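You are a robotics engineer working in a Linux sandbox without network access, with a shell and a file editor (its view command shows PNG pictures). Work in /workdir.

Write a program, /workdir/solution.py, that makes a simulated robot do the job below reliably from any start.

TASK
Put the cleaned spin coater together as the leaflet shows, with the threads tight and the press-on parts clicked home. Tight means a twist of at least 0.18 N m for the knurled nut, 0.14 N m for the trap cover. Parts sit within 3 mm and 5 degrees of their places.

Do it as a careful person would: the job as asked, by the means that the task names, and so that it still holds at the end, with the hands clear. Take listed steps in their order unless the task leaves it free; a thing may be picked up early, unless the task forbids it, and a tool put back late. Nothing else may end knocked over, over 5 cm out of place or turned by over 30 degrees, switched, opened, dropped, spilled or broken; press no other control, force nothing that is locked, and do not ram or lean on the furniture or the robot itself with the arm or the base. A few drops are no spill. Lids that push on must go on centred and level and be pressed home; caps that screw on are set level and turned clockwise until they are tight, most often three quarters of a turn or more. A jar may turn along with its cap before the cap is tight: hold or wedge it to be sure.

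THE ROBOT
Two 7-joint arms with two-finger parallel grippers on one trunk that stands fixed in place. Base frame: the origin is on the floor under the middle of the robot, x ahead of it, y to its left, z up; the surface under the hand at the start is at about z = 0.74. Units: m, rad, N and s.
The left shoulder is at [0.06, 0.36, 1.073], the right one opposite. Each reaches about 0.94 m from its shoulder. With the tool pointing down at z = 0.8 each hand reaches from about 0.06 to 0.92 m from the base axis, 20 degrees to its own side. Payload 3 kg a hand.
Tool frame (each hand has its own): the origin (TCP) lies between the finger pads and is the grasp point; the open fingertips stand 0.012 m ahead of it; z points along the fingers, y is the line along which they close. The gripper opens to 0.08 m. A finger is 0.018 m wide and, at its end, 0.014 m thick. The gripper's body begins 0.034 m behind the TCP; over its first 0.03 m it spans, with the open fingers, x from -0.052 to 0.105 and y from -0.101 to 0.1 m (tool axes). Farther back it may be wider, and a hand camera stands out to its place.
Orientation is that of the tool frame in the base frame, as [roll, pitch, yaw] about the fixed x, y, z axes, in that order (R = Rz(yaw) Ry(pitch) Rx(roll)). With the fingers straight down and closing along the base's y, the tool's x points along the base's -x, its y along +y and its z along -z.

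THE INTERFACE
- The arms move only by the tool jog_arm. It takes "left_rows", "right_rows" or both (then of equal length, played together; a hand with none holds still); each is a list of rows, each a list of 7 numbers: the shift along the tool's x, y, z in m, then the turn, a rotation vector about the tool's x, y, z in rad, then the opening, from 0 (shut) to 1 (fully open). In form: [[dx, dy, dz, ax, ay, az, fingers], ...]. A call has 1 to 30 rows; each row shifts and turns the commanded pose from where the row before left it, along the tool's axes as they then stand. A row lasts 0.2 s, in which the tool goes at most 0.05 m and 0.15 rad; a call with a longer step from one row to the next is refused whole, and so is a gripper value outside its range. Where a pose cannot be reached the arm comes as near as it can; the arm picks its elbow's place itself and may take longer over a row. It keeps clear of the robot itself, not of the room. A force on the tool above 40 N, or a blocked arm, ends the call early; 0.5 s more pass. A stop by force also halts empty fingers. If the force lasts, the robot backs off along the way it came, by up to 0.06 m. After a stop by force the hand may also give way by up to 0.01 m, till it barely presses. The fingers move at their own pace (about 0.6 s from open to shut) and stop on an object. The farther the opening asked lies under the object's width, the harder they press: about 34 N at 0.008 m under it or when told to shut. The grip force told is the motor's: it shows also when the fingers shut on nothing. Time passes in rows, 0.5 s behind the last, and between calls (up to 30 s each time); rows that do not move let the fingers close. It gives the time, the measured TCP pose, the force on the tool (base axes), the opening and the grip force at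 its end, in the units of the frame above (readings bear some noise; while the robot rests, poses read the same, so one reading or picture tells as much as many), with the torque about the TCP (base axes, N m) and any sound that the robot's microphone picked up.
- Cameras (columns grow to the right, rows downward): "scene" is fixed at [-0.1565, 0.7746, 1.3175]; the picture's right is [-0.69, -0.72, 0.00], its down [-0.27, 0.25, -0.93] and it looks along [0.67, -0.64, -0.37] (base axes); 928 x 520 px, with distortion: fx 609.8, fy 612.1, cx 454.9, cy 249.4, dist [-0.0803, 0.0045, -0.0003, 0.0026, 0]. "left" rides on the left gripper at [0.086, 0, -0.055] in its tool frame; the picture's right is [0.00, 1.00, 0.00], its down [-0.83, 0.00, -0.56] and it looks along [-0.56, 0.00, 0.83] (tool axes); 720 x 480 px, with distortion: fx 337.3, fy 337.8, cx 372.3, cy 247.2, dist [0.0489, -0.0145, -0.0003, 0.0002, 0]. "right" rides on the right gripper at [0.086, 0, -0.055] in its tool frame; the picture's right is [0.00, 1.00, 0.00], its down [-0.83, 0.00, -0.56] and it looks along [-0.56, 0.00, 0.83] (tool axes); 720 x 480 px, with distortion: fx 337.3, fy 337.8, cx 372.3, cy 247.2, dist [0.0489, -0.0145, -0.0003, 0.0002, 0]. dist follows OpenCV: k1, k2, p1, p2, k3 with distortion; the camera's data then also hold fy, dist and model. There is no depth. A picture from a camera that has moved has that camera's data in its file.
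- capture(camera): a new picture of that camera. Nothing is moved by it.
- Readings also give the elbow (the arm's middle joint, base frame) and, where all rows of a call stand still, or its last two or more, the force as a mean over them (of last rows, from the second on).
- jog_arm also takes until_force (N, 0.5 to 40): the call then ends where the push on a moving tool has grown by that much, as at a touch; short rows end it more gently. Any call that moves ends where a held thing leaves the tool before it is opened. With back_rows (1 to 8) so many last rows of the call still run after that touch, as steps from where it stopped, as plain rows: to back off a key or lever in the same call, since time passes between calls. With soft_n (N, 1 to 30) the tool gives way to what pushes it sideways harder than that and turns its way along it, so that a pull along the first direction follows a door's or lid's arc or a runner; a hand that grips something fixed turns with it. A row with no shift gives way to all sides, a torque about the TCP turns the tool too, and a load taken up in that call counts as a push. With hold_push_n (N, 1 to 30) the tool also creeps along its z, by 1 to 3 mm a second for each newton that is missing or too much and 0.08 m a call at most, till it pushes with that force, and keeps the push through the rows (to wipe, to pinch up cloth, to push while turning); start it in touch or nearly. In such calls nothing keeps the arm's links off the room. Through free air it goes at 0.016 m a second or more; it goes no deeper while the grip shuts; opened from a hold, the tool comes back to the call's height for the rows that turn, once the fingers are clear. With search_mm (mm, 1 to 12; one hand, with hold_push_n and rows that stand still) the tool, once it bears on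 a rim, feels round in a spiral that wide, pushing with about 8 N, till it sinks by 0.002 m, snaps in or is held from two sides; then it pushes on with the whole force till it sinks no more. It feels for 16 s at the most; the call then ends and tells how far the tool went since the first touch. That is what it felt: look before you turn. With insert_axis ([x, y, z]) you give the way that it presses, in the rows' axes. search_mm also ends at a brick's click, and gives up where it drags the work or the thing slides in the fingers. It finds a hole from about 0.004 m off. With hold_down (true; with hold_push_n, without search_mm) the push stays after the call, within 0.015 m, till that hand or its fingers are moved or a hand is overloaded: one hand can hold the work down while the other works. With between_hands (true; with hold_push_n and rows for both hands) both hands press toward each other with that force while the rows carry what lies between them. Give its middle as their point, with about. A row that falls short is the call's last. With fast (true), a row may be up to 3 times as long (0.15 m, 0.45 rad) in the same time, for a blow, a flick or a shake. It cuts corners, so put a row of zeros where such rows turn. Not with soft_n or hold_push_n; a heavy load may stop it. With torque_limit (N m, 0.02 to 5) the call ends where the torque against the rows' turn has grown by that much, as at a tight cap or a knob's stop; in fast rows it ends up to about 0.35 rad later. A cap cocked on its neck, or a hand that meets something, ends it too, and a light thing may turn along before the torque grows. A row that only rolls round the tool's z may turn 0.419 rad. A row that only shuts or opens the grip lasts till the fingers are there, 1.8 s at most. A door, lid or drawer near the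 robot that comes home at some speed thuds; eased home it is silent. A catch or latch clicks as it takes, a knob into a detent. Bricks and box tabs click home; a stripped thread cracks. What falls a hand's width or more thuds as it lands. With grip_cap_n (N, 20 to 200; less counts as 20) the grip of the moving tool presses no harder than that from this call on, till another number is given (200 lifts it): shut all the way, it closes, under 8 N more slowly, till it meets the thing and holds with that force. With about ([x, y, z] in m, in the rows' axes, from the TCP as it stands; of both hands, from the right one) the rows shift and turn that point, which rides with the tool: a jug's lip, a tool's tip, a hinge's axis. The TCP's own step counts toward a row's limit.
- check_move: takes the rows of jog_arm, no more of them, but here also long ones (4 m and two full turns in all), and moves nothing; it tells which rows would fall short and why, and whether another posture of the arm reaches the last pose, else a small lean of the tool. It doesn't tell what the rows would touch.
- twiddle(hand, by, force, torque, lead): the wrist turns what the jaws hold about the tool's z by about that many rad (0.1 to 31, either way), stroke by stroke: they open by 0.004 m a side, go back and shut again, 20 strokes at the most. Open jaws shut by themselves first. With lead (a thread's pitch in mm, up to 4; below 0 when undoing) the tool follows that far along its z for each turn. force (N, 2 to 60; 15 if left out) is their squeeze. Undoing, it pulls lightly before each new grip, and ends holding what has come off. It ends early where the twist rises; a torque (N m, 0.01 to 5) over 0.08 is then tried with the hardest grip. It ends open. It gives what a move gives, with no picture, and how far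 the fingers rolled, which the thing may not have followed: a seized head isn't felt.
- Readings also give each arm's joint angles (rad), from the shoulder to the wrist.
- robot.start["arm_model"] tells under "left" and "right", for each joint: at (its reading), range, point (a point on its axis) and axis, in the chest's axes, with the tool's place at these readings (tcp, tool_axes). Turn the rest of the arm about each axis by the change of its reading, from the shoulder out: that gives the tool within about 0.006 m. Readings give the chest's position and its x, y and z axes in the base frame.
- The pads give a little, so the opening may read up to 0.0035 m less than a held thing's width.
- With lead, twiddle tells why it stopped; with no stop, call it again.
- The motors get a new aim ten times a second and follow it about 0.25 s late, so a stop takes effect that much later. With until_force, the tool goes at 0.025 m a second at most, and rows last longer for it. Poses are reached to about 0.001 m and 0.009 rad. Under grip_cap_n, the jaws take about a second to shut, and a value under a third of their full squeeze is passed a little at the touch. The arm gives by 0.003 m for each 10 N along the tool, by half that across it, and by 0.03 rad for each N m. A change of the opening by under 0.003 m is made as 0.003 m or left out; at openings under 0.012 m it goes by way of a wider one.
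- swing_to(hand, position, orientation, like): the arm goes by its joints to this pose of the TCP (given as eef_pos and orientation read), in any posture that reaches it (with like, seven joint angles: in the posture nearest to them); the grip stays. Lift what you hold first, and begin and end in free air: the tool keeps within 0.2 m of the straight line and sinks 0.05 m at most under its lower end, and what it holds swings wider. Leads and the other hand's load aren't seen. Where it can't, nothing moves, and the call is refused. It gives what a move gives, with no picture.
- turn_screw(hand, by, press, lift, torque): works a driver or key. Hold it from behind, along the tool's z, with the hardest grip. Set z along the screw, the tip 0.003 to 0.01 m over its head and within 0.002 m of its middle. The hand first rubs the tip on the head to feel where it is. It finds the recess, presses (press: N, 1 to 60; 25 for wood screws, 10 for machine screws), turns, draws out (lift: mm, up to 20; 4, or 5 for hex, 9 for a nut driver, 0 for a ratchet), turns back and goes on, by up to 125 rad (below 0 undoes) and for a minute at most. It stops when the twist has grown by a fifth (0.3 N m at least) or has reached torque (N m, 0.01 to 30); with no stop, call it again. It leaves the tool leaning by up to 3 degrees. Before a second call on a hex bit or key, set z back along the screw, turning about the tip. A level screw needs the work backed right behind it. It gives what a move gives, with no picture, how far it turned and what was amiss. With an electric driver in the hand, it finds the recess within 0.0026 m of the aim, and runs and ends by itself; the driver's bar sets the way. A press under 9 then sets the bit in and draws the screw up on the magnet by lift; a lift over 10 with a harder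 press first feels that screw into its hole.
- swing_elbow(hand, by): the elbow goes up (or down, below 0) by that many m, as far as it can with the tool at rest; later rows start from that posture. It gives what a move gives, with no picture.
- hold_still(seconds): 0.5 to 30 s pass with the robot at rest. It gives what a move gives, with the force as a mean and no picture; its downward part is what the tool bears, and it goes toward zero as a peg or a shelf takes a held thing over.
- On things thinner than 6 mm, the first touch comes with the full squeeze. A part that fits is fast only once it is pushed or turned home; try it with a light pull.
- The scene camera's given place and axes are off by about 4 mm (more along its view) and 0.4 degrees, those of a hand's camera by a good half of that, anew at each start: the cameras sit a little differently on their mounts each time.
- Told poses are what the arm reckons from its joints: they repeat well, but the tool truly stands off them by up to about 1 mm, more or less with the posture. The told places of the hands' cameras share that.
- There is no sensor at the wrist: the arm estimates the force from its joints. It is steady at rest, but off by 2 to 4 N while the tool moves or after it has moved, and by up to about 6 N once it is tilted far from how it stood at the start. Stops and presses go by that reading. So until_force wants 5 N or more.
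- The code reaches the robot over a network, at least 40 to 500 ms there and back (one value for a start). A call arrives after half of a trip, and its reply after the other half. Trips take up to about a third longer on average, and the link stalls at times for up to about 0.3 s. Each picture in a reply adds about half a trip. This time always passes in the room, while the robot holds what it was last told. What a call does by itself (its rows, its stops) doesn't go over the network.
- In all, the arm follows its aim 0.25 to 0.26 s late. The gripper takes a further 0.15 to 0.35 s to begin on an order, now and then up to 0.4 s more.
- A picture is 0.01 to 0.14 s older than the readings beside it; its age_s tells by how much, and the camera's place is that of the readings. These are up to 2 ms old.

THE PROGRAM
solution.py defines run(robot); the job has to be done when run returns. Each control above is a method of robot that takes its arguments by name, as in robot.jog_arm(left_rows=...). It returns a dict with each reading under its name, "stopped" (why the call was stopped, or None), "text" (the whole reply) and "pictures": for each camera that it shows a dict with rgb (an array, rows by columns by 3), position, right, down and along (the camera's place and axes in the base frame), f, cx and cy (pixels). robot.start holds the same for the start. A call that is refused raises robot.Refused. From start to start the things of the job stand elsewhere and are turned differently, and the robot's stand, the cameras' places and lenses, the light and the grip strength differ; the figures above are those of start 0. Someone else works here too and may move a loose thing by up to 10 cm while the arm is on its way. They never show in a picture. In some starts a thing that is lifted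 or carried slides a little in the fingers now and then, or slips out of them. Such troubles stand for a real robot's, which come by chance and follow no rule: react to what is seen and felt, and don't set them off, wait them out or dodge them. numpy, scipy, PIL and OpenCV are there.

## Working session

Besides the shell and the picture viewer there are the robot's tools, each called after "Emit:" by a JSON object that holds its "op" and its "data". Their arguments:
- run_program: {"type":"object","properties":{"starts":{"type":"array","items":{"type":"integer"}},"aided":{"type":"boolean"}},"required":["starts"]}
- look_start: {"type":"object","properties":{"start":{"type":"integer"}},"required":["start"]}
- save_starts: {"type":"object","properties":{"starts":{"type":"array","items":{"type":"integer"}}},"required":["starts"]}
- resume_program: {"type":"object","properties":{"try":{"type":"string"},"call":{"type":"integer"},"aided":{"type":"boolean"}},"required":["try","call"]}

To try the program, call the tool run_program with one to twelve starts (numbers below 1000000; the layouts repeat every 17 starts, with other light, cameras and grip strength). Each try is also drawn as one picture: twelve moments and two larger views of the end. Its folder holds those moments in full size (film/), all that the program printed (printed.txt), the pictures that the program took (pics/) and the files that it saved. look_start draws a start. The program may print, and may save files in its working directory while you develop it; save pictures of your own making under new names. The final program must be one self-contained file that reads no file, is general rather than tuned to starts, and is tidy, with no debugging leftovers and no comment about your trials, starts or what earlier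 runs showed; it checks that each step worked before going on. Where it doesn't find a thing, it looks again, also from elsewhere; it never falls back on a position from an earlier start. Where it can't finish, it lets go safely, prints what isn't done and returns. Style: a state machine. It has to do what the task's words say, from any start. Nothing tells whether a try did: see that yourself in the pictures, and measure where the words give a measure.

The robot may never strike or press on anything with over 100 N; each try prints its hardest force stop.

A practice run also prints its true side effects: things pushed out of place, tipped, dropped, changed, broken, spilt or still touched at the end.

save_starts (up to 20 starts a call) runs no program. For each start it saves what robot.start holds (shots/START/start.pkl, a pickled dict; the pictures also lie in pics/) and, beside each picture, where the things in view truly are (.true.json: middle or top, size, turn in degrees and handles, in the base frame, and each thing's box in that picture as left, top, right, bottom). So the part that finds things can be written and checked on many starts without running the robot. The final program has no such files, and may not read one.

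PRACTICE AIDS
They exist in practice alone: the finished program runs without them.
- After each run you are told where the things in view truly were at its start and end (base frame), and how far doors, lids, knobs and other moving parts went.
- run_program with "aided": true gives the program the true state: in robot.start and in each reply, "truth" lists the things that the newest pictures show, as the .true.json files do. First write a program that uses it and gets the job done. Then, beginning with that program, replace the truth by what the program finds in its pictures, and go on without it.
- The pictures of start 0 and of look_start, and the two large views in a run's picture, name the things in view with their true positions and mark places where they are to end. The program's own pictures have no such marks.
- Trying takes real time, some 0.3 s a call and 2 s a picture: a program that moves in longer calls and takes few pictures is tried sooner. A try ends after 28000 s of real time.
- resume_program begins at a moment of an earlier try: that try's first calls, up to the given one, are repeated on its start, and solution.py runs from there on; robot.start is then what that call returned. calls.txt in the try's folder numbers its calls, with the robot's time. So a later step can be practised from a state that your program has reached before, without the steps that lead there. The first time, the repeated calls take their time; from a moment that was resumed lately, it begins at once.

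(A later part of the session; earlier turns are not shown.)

```bash
cd /workdir; cat src/f_*.py
```

```text
# --------------------------------------------------------------------------------------
# Finding things on the table
# --------------------------------------------------------------------------------------

ROUGHLY = freedom(5, 5, yaw=3)


def level_edges(view, known=()):
    """Per pixel, weighted: the edge's direction were it level (angle doubled), its strength, and 1.

    Known bodies are left out.
    """
    usable = view.usable.steps.copy()
    for body in known:
        for solid in body.solids:
            seen = carry(inverse(view.pose) @ body.pose, solid.skin)
            if (ahead := seen[:, 2] > 0.01).any():
                outline = cv2.convexHull(np.rint(view.pixels(seen[ahead])).astype(np.int32))
                cv2.polylines(cv2.fillConvexPoly(usable, outline, 0), [outline], True, 0, 7)
    pixels = np.dstack([*np.meshgrid(*map(np.arange, view.size)), np.ones(view.size[::-1])]).astype(np.float32)
    field = view.field.values
    angle, strength = np.arctan2(field[..., 1], field[..., 0]) / 2, np.linalg.norm(field, axis=2)
    normal = np.dstack([-np.sin(angle), np.cos(angle)])
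    across = cv2.transform(np.dstack([normal, -(normal * pixels[..., :2]).sum(2)]), view.pose[:2, :3] @ view.lens.T)
    rays = unit(cv2.transform(pixels, view.pose[:3, :3] @ np.linalg.inv(view.lens)))
    weight = (usable > 0) * np.clip((-rays[..., 2] - 0.35) / 0.4, 0, 1)
    layer = np.dstack([-doubled(across) * strength[..., None], strength ** 2, np.ones_like(strength)])
    return Layer(layer * weight[..., None], np.int8)


class Sweep:
    """The edges of many views laid over one another on level planes.

    An edge shows sharply on the plane at its own height and washes out on all others.
    """

    CELL, LEVEL = 1.25 * MM, 2 * MM
    CORNER, SIZE = np.array([0.1, -0.9]), (896, 1536)

    def __init__(self, views, known=()):
        self.layers = [(view, level_edges(view, known)) for view in views]
        self.levels = {}

    def plane(self, height):
        """The mean of the views' layers on the plane at this height over the table."""
        to_room = np.array([[self.CELL, 0, self.CORNER[0]], [0, self.CELL, self.CORNER[1]],
                            [0, 0, TABLE + height], [0, 0, 1]])
        total = np.zeros((*self.SIZE[::-1], 4), np.float32)
        for view, layer in self.layers:
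            total += cv2.warpPerspective(layer.values, view.lens @ inverse(view.pose)[:3] @ to_room, self.SIZE,
                                         flags=cv2.INTER_LINEAR | cv2.WARP_INVERSE_MAP)
        return total[..., :3] / (total[..., 3:] + 0.5)

    def spectrum(self, level, shrink):
        if (level, shrink) not in self.levels:
            mean = cv2.resize(self.plane(level * self.LEVEL), None, None, 1 / shrink, 1 / shrink,
                              cv2.INTER_AREA)
            self.levels[level, shrink] = Layer(mean[..., :2], np.int8)
        return fft.fft2(self.levels[level, shrink].values.view(np.complex64)[..., 0])

    def scores(self, edges, yaw, shrink):
        """For every place of their origin, how well these level edges are borne out."""
        points, tangents = (vectors @ turn(yaw * UP).T for vectors in edges)
        cells = np.rint(points[:, :2] / (self.CELL * shrink)).astype(int)
        levels = np.rint(points[:, 2] / self.LEVEL).astype(int)
        directions = doubled(tangents[:, :2]) @ (1, 1j) / len(points)
        total = 0
        for level in np.unique(levels):
            spectrum, here = self.spectrum(level, shrink), levels == level
            kernel = np.zeros_like(spectrum)
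            np.add.at(kernel, (cells[here, 1], cells[here, 0]), directions[here])
            spectrum *= fft.fft2(kernel, overwrite_x=True).conj()
            total += spectrum
        return fft.ifft2(total).real

    def spot(self, solids, sweep_angle=0.0, count=8, absent=()):
        """The likeliest places of solids that stand on the table, turned within `sweep_angle`.

        The edges of the solids in `absent` count against a place.
        """
        body, eye = Body(solids, np.eye(4)), 100 * UP
        points, tangents = body.edges(eye)
        keep = (np.abs(tangents[:, 2]) < 0.3) & ~body.hides(points, eye)
        radius = np.linalg.norm(points[keep, :2], axis=1).max()
        shrink = 1 if not sweep_angle else 2 if radius < 0.125 else 4
        best, best_yaw = -np.inf, np.float32(0)
        for yaw in np.arange(0, sweep_angle + 1e-6, 1.5 * self.CELL * shrink / radius):
            score = self.scores((points[keep], tangents[keep]), yaw, shrink)
            for solid in absent:
                score -= 0.6 * np.maximum(self.scores(solid.rims, yaw, shrink), 0)
            best, best_yaw = np.maximum(score, best), np.where(score > best, np.float32(yaw), best_yaw)
        return [Body(solids, upright(*place, TABLE, best_yaw[index]))
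                for place, index in self.peaks(best, max(radius / 3, 12 * MM), count)]

    def strays(self, size, last, count):
        """The places in reach where edges crowd as on a thing of that size, near its last place first."""
        crowding = cv2.GaussianBlur(self.plane(10 * MM)[..., 2], (0, 0), max(size / 4, 6 * MM) / self.CELL)
        places = self.CORNER + self.CELL * np.dstack(np.meshgrid(*map(np.arange, self.SIZE))).astype(np.float32)
        crowding = np.maximum(crowding - np.median(crowding[in_reach(places)]), 0) * in_reach(places)
        if last is not None:
            crowding /= np.maximum(np.linalg.norm(places - last[:2], axis=2) / 0.12, 1) ** 1.5
        return [np.array([*place, TABLE]) for place, _ in self.peaks(crowding, max(size / 2, 18 * MM), count)]

    def peaks(self, scores, apart, count):
        """The places and the indices of the highest scores that lie so far apart."""
        cell = self.CELL * self.SIZE[1] / len(scores)
        scores = scores * (scores >= cv2.dilate(scores, np.ones((5, 5))))
        for _ in range(count):
            row, column = np.unravel_index(scores.argmax(), scores.shape)
            yield self.CORNER + cell * np.array([column, row]) + (cell - self.CELL) / 2, (row, column)
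            cv2.circle(scores, (int(column), int(row)), int(apart / cell), 0, -1)


def showing(views, points, others, most):
    """The nearest views that show enough of the points."""
    return sorted((view for view in views if view.shows(points, others).mean() > 0.2),
                  key=lambda view: np.linalg.norm(view.eye - points.mean(0)))[:most]


def examine(views, body, others, spans=None, most=5):
    """The body fitted to the nearest views that show it, its support, and those views."""
    views = showing(views, body.skin, others, most)
    spreads = freedom(3, 3) if spans is None else freedom(3, 3, 3, yaw=2) * (spans > 0)
    motion, share = settle(views, [body], others, spreads, spans, upright(*body.centre, heading(body.pose)))
    return body.moved(motion), share, views


def likeliest(views, bodies, others, least, spans=ROUGHLY, most=6):
    """Of some guesses the one that the views bear out best, if that is well enough."""
    examined = [examine(views, body, others, spans, most) for body in bodies
                if not any(overlap(body, other) for other in others)]
    body, share, _ = max(examined, key=lambda found: found[1], default=(None, 0, []))
    return body if share > least else None


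def find_base(views, sweep):
    guesses = sweep.spot(HOUSING + [solid for solid in FIXTURES if solid.reach > 15 * MM], 2 * np.pi, 3)
    return likeliest(views, [Body(HOUSING + FIXTURES, guess.pose) for guess in guesses], [], 0.3)


def find_surroundings(views, sweep, base):
    """The things on the table that are no parts of the coater."""
    sheets = [Body(LEAFLET, edge.pose @ upright(0, 0, 0, yaw)) for yaw in (0, np.pi)
              for edge in sweep.spot(LEAFLET_FOOT, np.pi, 3, BESIDE_LEAFLET)]
    found = [likeliest(views, sheets, [base], 0.55, freedom(5, 45, yaw=1), 12),
             likeliest(views, sweep.spot(STAND, np.pi, 4), [base], 0.5),
             likeliest(views, sweep.spot(LINER_BOX, np.pi), [base], 0.5)]
    return [body for body in found if body is not None]


def likeness(part, body, share, views):
    """The body's support in the views, less something if it has not the part's colour."""
    if not views:
        return 0.0
    light, red = np.median([view.tint(body) for view in views], axis=0)
    off = np.array([light - np.clip(light, *part.tint[:2]), red - part.tint[2]]) / (0.45, 0.2)
    return share - min(0.1 * off @ off, 0.4)


def find_upright(views, sweep, parts, bench):
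    """Gives each part the free place that suits its shape and colour best, large ones first."""
    offers, others = [], bench.obstacles()
    for part in parts:
        guesses = sweep.spot(part.solids, 2 * np.pi, 4) if part.offsets else sweep.spot(part.solids, count=12)
        if part.offsets:
            guesses += [body.moved(about(frame(body.centre), freedom(yaw=180))) for body in guesses]
        for guess in (body for body in guesses if in_reach(body.centre)):
            body, share, seen = examine(views, guess, others, ROUGHLY if part.offsets else None)
            if share > 0.3 and (merit := likeness(part, body, share, seen)) > 0.3:
                offers.append((merit + 0.25 * np.log(part.radius), part.name, body))
    found = {}
    for _, name, body in sorted(offers, key=lambda offer: -offer[0]):
        if name not in found and not any(overlap(body, other) for other in [bench.base, *found.values()]):
            raised = any(overlap(body, other) for other in others if other.solids is STAND)
            found[name] = examine(views, body, others, freedom(5, 5, 12))[0] if raised else body
    return found


def find_resting(views, part, spot, others, span):
    """The part as it most likely rests within `span` mm of a spot, on any of its sides; and its likeness."""
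    views, fitted = showing(views, circle(12 * MM, spot + 10 * MM * UP)[0], others, 4), []
    for stance in part.stances:
        turning = bool(part.offsets) or lies(stance)
        spans, guesses = freedom(span, span, yaw=10 * turning), []
        for yaw in np.radians(np.arange(0, 360, 20 if turning else 360)):
            body = Body(part.solids, upright(*spot, yaw) @ stance)
            if sights := sights_of(views, [body], others):
                motions = trials(sights, frame(spot), spans)
                scores = evidence(sights, motions)
                guesses.append((scores.max(), body.moved(motions[scores.argmax()])))
        for _, guess in sorted(guesses, key=lambda guess: -guess[0])[:3]:
            motion, share = settle(views, [guess], others, freedom(3, 3, 0.5, yaw=4 * turning))
            body = guess.moved(motion)
            fitted.append((evidence(sights_of(views, [body], others), np.eye(4)[None]), body, share))
    _, body, share = max(fitted, key=lambda found: found[0], default=(0, None, 0))
    return body, likeness(part, body, share, views) if fitted else 0.0


def in_reach(places):
    x, y = places[..., 0], places[..., 1]
    return (x > 0.2) & (np.hypot(x - 0.06, np.abs(y) - 0.36) < 0.88)


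def lies(pose):
    """Whether a part at this pose is neither upright nor upside down."""
    return abs(pose[2, 2]) < 0.97


def overlap(first, second):
    """Whether two bodies share ground, seen from above."""
    hulls = [cv2.convexHull(body.skin[:, :2].astype(np.float32) / MM) for body in (first, second)]
    return cv2.intersectConvexConvex(*hulls)[0] > 20
```

```bash
cd /workdir; sed -n 1,300p src/g_*.py
```

```text
# --------------------------------------------------------------------------------------
# What is known of the table, and how to move among it
# --------------------------------------------------------------------------------------

AMPLE, COMFORTABLE, TIGHT, SCANT = 7 * MM, 4.5 * MM, 3 * MM, 1.5 * MM
HIGH = 1.08
STANDOFF = 0.065
OVER_MOUTH = 0.055
FOREARM = 0.068
EASY_REACH = 0.76
LEANS = (0, 8, -8, 15, -15, 25, -25, 35, 45)
SPINS = [upright(0, 0, 0, angle) for angle in np.radians(np.arange(0, 360, 10))]
PARKED_HAND = [Block((-110, -110, -12), (110, 110, 400))]
SHOULDER = [Block((-110, -110, -330), (110, 110, 400))]

# Ways to push the base, in its frame: where the fingers set out, their heading and their opening.
WALL_SHOVES = [((-175, 0, 50), 0, 80), ((175, 0, 50), 180, 80), ((0, -125, 50), 90, 80), ((0, 125, 50), -90, 80)]
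SPINDLE_SHOVE = ((-20, 0, 80), 180, 22)


def back(pose, distance):
    """The tool's pose drawn back along its fingers."""
    return pose @ frame((0, 0, -distance))


def park_pose(side):
    return frame((0.34, side * 0.58, HIGH), DOWN)


@dataclass
class Target:
    """Where a part is to be put: at any of some poses, straight down from `depth` above them."""

    poses: list
    depth: float = 0.0
    final: bool = False


@dataclass
class Bench:
    """Where everything stands. The poses of mounted parts are kept in the base's frame."""

    base: Body = None
    surroundings: list = field(default_factory=list)
    loose: dict = field(default_factory=dict)
    mounted: dict = field(default_factory=dict)

    def on_base(self, name):
        return Body(PARTS[name].solids, self.base.pose @ self.mounted[name])

    def assembly(self, but=None):
        return [self.base, *(self.on_base(name) for name in self.mounted if name != but)]

    def scattered(self, but=None):
        return [*self.surroundings, *(body for name, body in self.loose.items() if name != but)]

    def obstacles(self, but=None):
        return self.assembly(but) + self.scattered(but)

    def goal(self, part):
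        """The part's pose when it is home."""
        if part.host not in self.mounted:
            return self.base.pose @ part.home
        host = self.on_base(part.host).pose @ inverse(PARTS[part.host].home) @ part.home
        return upright(*host[:2, 3], (self.base.pose @ part.home)[2, 3], heading(self.base.pose))

    def target(self, part):
        return Target([self.goal(part) @ spin for spin in spins_of(part)], (part.mouth - part.seat) * MM, True)


@dataclass
class Way:
    """A few tool poses to pass, the first being the one that matters, and the room left there."""

    merit: float
    room: float
    poses: np.ndarray
    posture: np.ndarray


@dataclass
class Plan:
    """How to move a part. Without a target, it is handed over to the other arm."""

    merit: float
    arm: Arm
    pick: Way
    width: float
    target: Target = None


@dataclass
class Shove:
    """How to push the base along the table."""

    arm: Arm
    way: Way
    opening: float
    shift: np.ndarray


def squared(pose):
    """The pose of a turned part; if that lies on its side, rolled till its y is level."""
    along = pose[:3, 2]
    across = unit(np.cross(along, UP))
    return frame(pose[:3, 3], np.transpose([np.cross(across, along), across, along])) if lies(pose) else pose


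def stands(pose):
    return pose[2, 2] > 0 and not lies(pose)


def spins_of(part):
    """The turns about its axis that leave the part as it is."""
    return SPINS[:1] if part.offsets else SPINS


def tip_drop(lean):
    """How many mm lower the fingertips' corner comes when the tool leans by so many degrees."""
    return 12 * np.cos(np.radians(lean)) + 9 * abs(np.sin(np.radians(lean))) - 12


def upright_holds(part):
    """Ways to hold the part from its top, easiest first: a cost, the tool in its frame, the width."""
    grips = [(rank + order / 2, (x, 0, grip + tip_drop(lean)), lean, yaw, 0, part.width)
             for rank, grip in enumerate(part.grips) for order, x in enumerate(part.offsets or (0,))
             for yaw in (0, np.pi)[:1 + bool(part.offsets)] for lean in LEANS]
    if part.wall:
        radius, grip, thickness = part.wall
        grips += [(3 * bool(part.grips), (0, 0, grip + tip_drop(lean)), lean, 0, side * radius, thickness)
                  for side in (-1, 1) for lean in LEANS]
    holds = [((rank + abs(lean) / 10) * MM,
              frame(np.array(point) * MM, tool_axes(yaw, np.radians(lean))) @ frame((0, aside * MM, 0)),
              width * MM) for rank, point, lean, yaw, aside, width in grips]
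    return sorted(holds, key=lambda hold: hold[0])


def toppled_holds(part, pose, strict):
    """The same for a part on its side or upside down; if strict, those fit to put it in with."""
    tilt, holds = angle_between(pose[:3, 2], UP), []
    heights = np.array(part.grips) * MM if strict else np.arange(-6 * MM, part.height + 7 * MM, 3.5 * MM)
    sides, rolls = ((1, -1), (0,) if strict else (0, -0.17, 0.17)) if lies(pose) else ((1,), (0,))
    for (rank, height), side, lean, roll in itertools.product(enumerate(heights), sides, LEANS, rolls):
        tool = frame(height * UP, tool_axes(roll + np.pi * (side < 0), side * tilt + np.radians(lean)))
        sunk = TABLE + SCANT - carry(pose @ tool, finger_points(2 * part.radius + SLACK))[:, 2].min()
        tool = back(tool, max(sunk, 0) / np.cos(np.radians(lean)))
        width, length = pinch(part, tool)
        if length > 4.5 * MM and NARROWEST < width < FULL_OPENING - SLACK:
            cost = rank * strict + (side > 0) + abs(lean) / 10 + 3 * bool(roll) + max(12 - length / MM, 0) / 2
            holds.append((cost * MM, tool, width))
    return sorted(holds, key=lambda hold: hold[0])


def pinch(part, tool):
    """The part's width between the pads of a tool in its frame, and along what length they touch it."""
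    across, _, along = carry(tool, PAD).T
    heights, index = np.unique(np.round(along / (0.5 * MM)) * 0.5 * MM, return_inverse=True)
    halves = np.sqrt(np.maximum(part.radii(heights)[index] ** 2 - across ** 2, 0))
    touched = along[(halves > halves.max() - 0.3 * MM) & (np.abs(across) < MM)]
    return 2 * halves.max(), np.ptp(touched) if touched.size else 0.0


def spread(poses, points):
    """The points as carried by each of the poses."""
    return np.vstack([carry(pose, points) for pose in poses])


def drawn_out(tool, opening):
    """The points that the open hand passes on its way to the tool's pose, or from it."""
    return spread([back(tool, distance) for distance in (0, 0.012, 0.025, 0.045)], hand_points(opening))


def hand_room(hand, lowest, passed, bodies):
    """The room round the hand at its lowest pose, above that, and at other poses that it passes."""
    room = clearance(carry(lowest, hand), bodies, AMPLE)
    if room > SCANT:
        rising = [shifted(lowest, height * MM * UP) for height in (6, 20, 40, 60)]
        room = clearance(spread([*rising, *passed], hand), bodies, AMPLE)
    if room > SCANT:
        above = [shifted(pose, height * UP) for pose in passed[-2:] for height in (0.04, 0.09, 0.15)]
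        room = clearance(spread(above, hand[::3]), bodies, room) if above else room
    return room


def forearm_room(arm, joints, bodies):
    """The room round the forearm and the wrist in each of some postures."""
    _, _, pivots, axes = arm.linkage.forward(np.atleast_2d(joints))
    points = [*np.linspace(pivots[:, 3], pivots[:, 5], 14), pivots[:, 6],
              *(pivots[:, 5] + side * 0.055 * axes[:, 5] for side in (-1, 1))]
    return clearance(np.vstack(points), bodies, FOREARM + 0.03) - FOREARM


def strains(arm, ways):
    """The postures along each of some ways, and what they cost: without end if they are out of reach."""
    first, reached = arm.postures(ways[:, 0])
    joints = [first]
    for poses in ways.transpose(1, 0, 2, 3)[1:]:
        joints.append(joints[-1].copy())
        if reached.any():
            joints[-1][reached], still = arm.postures(poses[reached], joints[-1][reached])
            reached[reached] = still
    joints = np.stack(joints, 1)
    ease = np.minimum(joints - arm.linkage.low, arm.linkage.high - joints).min((1, 2))
    costs = (np.clip(1 - ease / 0.2, 0, 1) + 0.2 * np.abs(first[:, 6] + 0.4) + np.abs(first[:, 4])) * MM
    return joints, np.where(reached, costs, np.inf)


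def best_way(arm, ways, room_of, bodies):
    """Of some ways the one that is in easy reach all along and leaves most room."""
    ways, best = np.array(ways), None
    joints, costs = strains(arm, ways)
    for index in np.argsort(costs)[:np.isfinite(costs).sum()]:
        if best and best.merit >= AMPLE - costs[index]:
            break
        room = min(forearm_room(arm, joints[index], bodies), AMPLE)
        room = min(room, room_of(ways[index])) if room > SCANT else room
        if room > SCANT and (not best or room - costs[index] > best.merit):
            best = Way(room - costs[index], room, ways[index], joints[index, -1])
    return best


class Planner:
    """Chooses hands, grasps and ways."""

    def __init__(self, bench, arms):
        self.bench, self.arms = bench, arms

    def supposing(self, **changes):
        return Planner(replace(self.bench, **changes), self.arms)

    def other(self, arm):
        return self.arms[arm is self.arms[0]]

    def around(self, arm, but=None, hand=None):
        """What this arm has to keep clear of; the other hand is parked unless it is given."""
        other = self.other(arm)
        return [*self.bench.obstacles(but), Body(SHOULDER, frame(other.linkage.pivots[0])),
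                hand or Body(PARKED_HAND, frame(park_pose(other.side)[:3, 3]))]

    # ---- Taking and putting

    @staticmethod
    def grasps(part, body, strict=False):
        """For each way to hold the body: its cost, the tool poses that take it so, the hold, the width."""
        pose = squared(body.pose)
        for cost, tool, width in upright_holds(part) if stands(pose) else toppled_holds(part, pose, strict):
            sunk = TABLE + SCANT - carry(pose @ tool, finger_points(width + SLACK))[:, 2].min()
            tool = back(tool, max(sunk, 0) / -(pose @ tool)[2, 2])
            tools = [pose @ spin @ tool for spin in (SPINS[:1] if lies(pose) else spins_of(part))]
            if (carry(tools[0], PALM)[:, 2].min() > TABLE + TIGHT
                    and clearance(drawn_out(tools[0], width + SLACK), [body]) > SCANT):
                yield cost, tools, inverse(tool), width

    def picking(self, arm, part, tools, width):
        """The best of some tool poses to take the part with.

        The way's poses: at the grasp, lifted, and standing off.
        """
        bodies, hand = self.around(arm, part.name), hand_points(width + SLACK)

        def room_of(way):
            return hand_room(hand, way[0], [back(way[0], 0.02), back(way[0], 0.04), *way[1:]], bodies)

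        ways = [(tool, shifted(tool, 0.06 * UP), back(tool, STANDOFF)) for tool in tools]
        return best_way(arm, ways, room_of, bodies)

    def placing(self, arm, part, hold, width, target):
        """The best way to bring the part, which lies at `hold` in the tool, to the target.

        The way's poses: home, over the target, drawn back from home, and with the target in view.
        """
        bodies, hand = self.around(arm, part.name), hand_points(width + RELEASE)
        load = Body(part.solids, hold).skin

        def room_of(way):
            home, over, away, view = way
            between = shifted(over, (view - over)[:3, 3] / 2)
            room = hand_room(hand, home, [back(home, 0.02), over, between, away, view], bodies)
            if room > SCANT:
                room = min(room, clearance(spread([over, between, view], load), bodies) - 5 * MM)
            return min(room, carry(home, PALM)[:, 2].min() - TABLE)

        ways = []
        for pose in target.poses:
            home = pose @ inverse(hold)
            over = shifted(home, (target.depth + OVER_MOUTH) * UP)
            if home[2, 2] > -0.6:
                aside = (0, 0.06 * arm.side * np.sign(home[2, 0]), -0.1)
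            else:
                aside = (-min(np.abs(load[:, 0]).max(), 0.06), 0, 0)
            ways.append((home, over, back(home, 0.045), over @ frame(aside) if target.final else over))
        return best_way(arm, ways, room_of, bodies) if home[2, 2] < 0.3 else None

    def transfer(self, part, target, active):
        """The best hand and grasp to bring the part to the target."""
        best = None
        for cost, tools, hold, width in self.grasps(part, self.bench.loose[part.name], target.final):
            if best and best.merit >= AMPLE - cost - 1.5 * MM:
```

```bash
cd /workdir; sed -n 301,560p src/g_*.py
```

```text
                break
            for arm in self.arms:
                pick = self.picking(arm, part, tools, width)
                place = pick and self.placing(arm, part, hold, width, target)
                if place:
                    merit = pick.merit + place.merit - AMPLE - cost - 0.5 * MM * (arm is not active)
                    if not best or merit > best.merit:
                        best = Plan(merit, arm, pick, width, target)
        return best

    def can_take(self, part, room):
        """Whether a hand can take the part with so much room."""
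        return any((pick := self.picking(arm, part, tools, width)) and pick.room > room
                   for _, tools, _, width in self.grasps(part, self.bench.loose[part.name]) for arm in self.arms)

    def free_spots(self, part, pose):
        """Targets on the table, handy and clear of everything else, for the part tilted as at `pose`."""
        others = np.vstack([body.skin[:, :2] for body in self.bench.obstacles(part.name)])
        grid = np.array(list(itertools.product(np.arange(0.38, 0.7, 0.02), np.arange(-0.4, 0.41, 0.02))))
        room = np.array([np.linalg.norm(others - spot, axis=1).min() for spot in grid])
        room[HOUSING[0].distance(carry(inverse(self.bench.base.pose), np.c_[
            grid, np.full(len(grid), TABLE + 0.03)])) < 0] = 0
        merit = np.minimum(room, 0.14) - 0.05 * np.linalg.norm(grid - (0.5, 0), axis=1)
        merit[room < part.size / 2 + 0.025] = 0
        stance = standing(Body(part.solids, pose)).pose
        for _ in range(6):
            if merit.max() > 0:
                spot = grid[merit.argmax()]
                merit[np.linalg.norm(grid - spot, axis=1) < 0.12] = 0
                yield Target([frame((*spot, TABLE)) @ spin @ stance for spin in SPINS])

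    def fetching(self, part, active):
        """How to bring the part home: with one hand, or else, if it has toppled, through both."""
        return self.transfer(part, self.bench.target(part), active) or self.handing(part)

    def relay(self, part, active):
        """A transfer of the part to a spot on the table from which it can be brought home."""
        body = self.bench.loose[part.name]
        for target in self.free_spots(part, body.pose):
            there = self.supposing(loose=self.bench.loose | {part.name: Body(part.solids, target.poses[0])})
            if (first := self.transfer(part, target, active)) and there.fetching(part, active):
                return first
        return None

    def clearing(self, part, active):
        """A neighbour that hems the part in, and a transfer that takes it out of the way."""
        loose = self.bench.loose
        gaps = {name: clearance(body.skin, [loose[part.name]], 0.12) for name, body in loose.items()}
        for name in sorted(gaps.keys() - {part.name}, key=gaps.get)[:3]:
            without = self.supposing(loose={key: body for key, body in loose.items() if key != name})
            if gaps[name] < 0.12 and without.can_take(part, TIGHT):
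                for target in self.free_spots(PARTS[name], loose[name].pose):
                    if plan := self.transfer(PARTS[name], target, active):
                        return PARTS[name], plan
        return None

    # ---- Handing a toppled part over, so that the other hand has it by its top

    def handing(self, part):
        """A grasp of a toppled part from which the other hand can take it."""
        body, homes = self.bench.loose[part.name], {}
        for room in () if stands(body.pose) else (COMFORTABLE, SCANT):
            for _, tools, hold, width in self.grasps(part, body):
                for arm in self.arms if next(self.takeovers(part, hold, width), None) else ():
                    pick = self.picking(arm, part, tools, width)
                    if pick and pick.room > room and self.meeting(arm, part, hold, width, homes):
                        return Plan(0, arm, pick, width)
        return None

    @staticmethod
    def takeovers(part, hold, width, room=TIGHT):
        """The upright holds, by number, that a second hand can get, and its pose in the first one's frame."""
        aligned = hold @ upright(0, 0, 0, heading(inverse(hold) @ SPINS[9]) - np.pi / 2)
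        giver, leaving = hand_body(np.eye(4), width), drawn_out(np.eye(4), width + RELEASE)
        for number, (_, tool, its_width) in enumerate(upright_holds(part)):
            taker, coming = hand_body(np.eye(4), its_width), drawn_out(np.eye(4), its_width + SLACK)
            for spin in SPINS[9::18] + SPINS[::18]:
                pose = aligned @ spin @ tool
                if (clearance(carry(pose, coming), [giver], room) >= room
                        and clearance(leaving, [taker.moved(pose)], room) >= room):
                    yield number, pose

    def meeting(self, giver, part, hold, width, homes, room=TIGHT):
        """The giver's way to a handover, and the other arm's plan from there on.

        `homes` keeps the target that each arm can reach with each upright hold.
        """
        taker, holds, offers = self.other(giver), upright_holds(part), []
        for number, pose in self.takeovers(part, hold, width, room):
            _, tool, its_width = holds[number]
            if (taker, number) not in homes:
                targets = itertools.chain([self.bench.target(part)], self.free_spots(part, np.eye(4)))
                homes[taker, number] = next((target for target in targets if self.placing(
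                    taker, part, inverse(tool), its_width, target)), None)
            if target := homes[taker, number]:
                offers.append((pose, its_width, target))
        for pose, its_width, target in sorted(offers, key=lambda offer: not offer[2].final)[:6]:
            if ways := self.meeting_place(giver, part, hold, pose):
                return ways[0], Plan(0, taker, ways[1], its_width, target)
        return None

    def meeting_place(self, giver, part, hold, relative):
        """Ways for both arms to where, in free air, the second tool stands at `relative` to the first."""
        arms, hand, load = (giver, self.other(giver)), hand_points(FULL_OPENING), Body(part.solids, hold)
        bodies = self.bench.obstacles(part.name)
        attitudes = [frame(rotation=turn(swerve * UP) @ turn((-giver.side * slant, 0, 0)) @ DOWN) @ spin
                     for swerve in (-0.4, 0, 0.4) for slant in np.radians((30, 50, 70, 90)) for spin in SPINS[::2]]
        attitudes = [pose for pose in attitudes
                     if (second := (pose @ relative)[:3, 2])[2] < 0.2 and giver.side * second[1] > 0.3]
        for z, y, x in itertools.product((0.93, 1.02, 1.12, 1.2), (0, -0.15, 0.15), (0.45, 0.55)):
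            if not attitudes or clearance(np.array([(x, y, z)]), bodies, 0.13) < 0.13:
                continue
            tools = [shifted(pose, (x, y, z)) for pose in attitudes]
            ways = [np.array([(tool @ pose, back(tool @ pose, 0.09)) for tool in tools])
                    for pose in (np.eye(4), relative)]
            joints, costs = zip(*map(strains, arms, ways))
            for index in np.argsort(sum(costs))[:min(np.isfinite(sum(costs)).sum(), 12)]:
                points = np.vstack([load.moved(tools[index]).skin, *(spread(way[index], hand) for way in ways)])
                room = min(clearance(points, bodies), points[:, 2].min() - TABLE,
                           *(forearm_room(arm, postures[index], bodies) for arm, postures in zip(arms, joints)))
                if room > 0.02:
                    return [Way(0, room, way[index], postures[index, -1]) for way, postures in zip(ways, joints)]
        return None

    # ---- Pushing the base

    def overreach(self, parts):
        """How far beyond easy reach the farthest of these parts' places lies."""
        places = np.array([self.bench.goal(part)[:2, 3] for part in parts])
        distances = [np.linalg.norm(places - arm.linkage.pivots[0, :2], axis=1) for arm in self.arms]
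        return max(np.min(distances, axis=0).max() - EASY_REACH, 0.0)

    def slides(self):
        """Shifts of the base that run into nothing, shortest first, each with how to push and the outcome."""
        base, slides = self.bench.base, []
        for shove in WALL_SHOVES + [SPINDLE_SHOVE] * (not self.bench.mounted):
            direction = (base.pose @ upright(0, 0, 0, np.radians(shove[1])))[:3, 0]
            for distance in np.arange(0.02, 0.21, 0.02):
                moved = base.moved(frame(distance * direction))
                crowd = np.vstack([body.skin for body in self.bench.scattered()] + [UP])
                if clearance(crowd, [moved]) < 0.012 or moved.skin[:, 0].min() < 0.28:
                    break
                slides.append((distance * direction, shove, self.supposing(base=moved)))
        return sorted(slides, key=lambda slide: np.linalg.norm(slide[0]))

    def shoving(self, shift, shove):
        """The best way to push the base by `shift`.

        The way's poses: just short of touching, at the end, drawn back from there, and standing off.
        """
        (start, course, opening), base, offers = shove, self.bench.base, []
        hand, fingers = hand_points(opening * MM), finger_points(opening * MM)
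        tools = []
        for yaw, lean, aside in itertools.product((0, 180), LEANS, (0, -0.3, 0.3) if shove in WALL_SHOVES else (0,)):
            tool = base.pose @ frame((start + tip_drop(lean) * UP) * MM,
                                     tool_axes(np.radians(course + yaw), np.radians(lean)))
            tool = tool @ frame((0, aside * opening * MM, 0))
            for _ in range(4):
                low = carry(tool, fingers[fingers[:, 2] > -0.015])
                tool = shifted(tool, (clearance(low, [Body(HOUSING if shove in WALL_SHOVES else FIXTURES[:1],
                                                           base.pose)]) - 6 * MM) * unit(shift))
            if clearance(drawn_out(tool, opening * MM), self.bench.assembly()) > TIGHT:
                tools.append((abs(lean) + 30 * abs(aside), tool))
        for cost, tool in tools:
            end = shifted(tool, shift)
            poses = np.array([tool, end, back(end, STANDOFF), back(tool, STANDOFF)])
            passed = spread([*poses, *(shifted(tool, share * shift) for share in (0.25, 0.5, 0.75))], hand)
            for arm in self.arms:
                (joints,), (strain,) = strains(arm, poses[None])
                after = self.supposing(base=base.moved(frame(shift)))
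                room = min(clearance(passed, self.bench.scattered()),
                           forearm_room(arm, joints[[0, 3]], self.around(arm)),
                           forearm_room(arm, joints[[1, 2]], after.around(arm)))
                if np.isfinite(strain) and room > COMFORTABLE:
                    way = Way(-strain - cost * MM / 10, room, poses, joints[-1])
                    offers.append(Shove(arm, way, opening * MM, shift))
        return max(offers, key=lambda offer: offer.way.merit, default=None)

    def drawing_near(self, parts):
        """A push that brings the places of these parts nearer, if they are too far off."""
        now = self.overreach(parts)
        for shift, shove, after in sorted(self.slides() if now else [], key=lambda slide: slide[2].overreach(parts)):
            if after.overreach(parts) <= max(now - 0.02, 0) and (way := self.shoving(shift, shove)):
                return way
        return None

    def making_room(self, part, parts):
        """A push that frees a part which the base hems in."""
        for shift, shove, after in self.slides()[1::2]:
            if after.overreach(parts) <= self.overreach(parts) and after.can_take(part, COMFORTABLE):
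                if way := self.shoving(shift, shove):
                    return way
        return None

    # ---- Looking, turning and travelling

    def lookouts(self, arm, point):
        """Poses and postures at the point, or as near as the arm gets, that look down all round."""
        shoulder = arm.linkage.pivots[0, :2]
        way = point[:2] - shoulder
        spot = (*(shoulder + unit(way) * min(np.linalg.norm(way), 0.72)), point[2])
        poses = [frame(spot, tool_axes(np.arctan2(way[1], way[0]) + arm.side * roll))
                 for roll in (-2.7, -1.6, -0.5, 0.6, 1.6)]
        bodies, hand = self.around(arm), hand_points(FULL_OPENING)
        return [(pose, joints) for pose, joints, reached in zip(poses, *arm.postures(poses)) if reached
                and min(clearance(carry(pose, hand), bodies), forearm_room(arm, joints, bodies)) > 0.015]

    def strokes(self, arm, part, goal):
        """The longest free turn of the upright tool round a threaded part: first pose, posture, angle."""
        bodies, hand = self.around(arm, part.name), hand_points(part.width * MM + SLACK)
        pace = np.radians(7.5)
        tool = goal @ frame(part.grips[0] * MM * UP, DOWN)
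        (middle,), _ = arm.postures([tool])
        rolls = np.arange(arm.linkage.low[6] + 0.2, arm.linkage.high[6] - 0.2, pace)
        sense = np.sign(arm.linkage.axes[6] @ arm.linkage.tool[:3, 2])
        rolls = rolls[::int(sense)]
        tools = [tool @ upright(0, 0, 0, sense * (roll - middle[6])) for roll in rolls]
        joints, reached = arm.postures(tools, [(*middle[:6], roll) for roll in rolls])
        longest, run = [], []
        for index, pose in enumerate(tools):
            free = reached[index] and min(hand_room(hand, pose, [], bodies),
                                          forearm_room(arm, joints[index], bodies)) > 5 * MM
            run = run + [index] if free else []
            longest = max(longest, run, key=len)
        return (tools[longest[0]], joints[longest[0]], pace * (len(longest) - 1)) if longest else None

    def travel(self, arm, goal, posture=None, load=np.zeros((0, 3)), but=None):
        """Raises the tool no more than it takes to clear everything, swings over, and comes down."""
        if posture is None:
            (posture,), _ = arm.postures([goal])
        other = self.other(arm)
        bodies = self.around(arm, but, hand_body(other.pose, other.opening)) if self.bench.base else []
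        points, routes = np.vstack([hand_points(arm.opening)[::2], load]), []
        lowest = min(arm.pose[2, 3], goal[2, 3]) if bodies else HIGH
        for height in np.arange(lowest, HIGH + 0.19, 0.03):
            ends = [shifted(pose, max(height - pose[2, 3], 0) * UP) for pose in (arm.pose, goal)]
            (first, last), (_, reached) = arm.postures(ends, [arm.told("joint angles"), posture])
            joints = np.linspace(first, last, int(np.abs(last - first).max() / 0.05) + 2)
            swept = spread(arm.linkage.poses(joints), points)
            room = min(clearance(swept, bodies), forearm_room(arm, joints, bodies), swept[:, 2].min() - TABLE)
            if reached:
                routes.append((room, ends, last))
                if room > 0.025:
                    break
        room, (raised, above), last = max(routes, key=lambda route: route[0], default=(0, (goal, goal), 0))
        if room < 5 * MM:
            raise Setback("there is no free way for the arm")
        if raised[2, 3] > arm.pose[2, 3] + MM:
            arm.move(raised)
        arm.swing(above, last)
        arm.move(goal, step=0.03)
```

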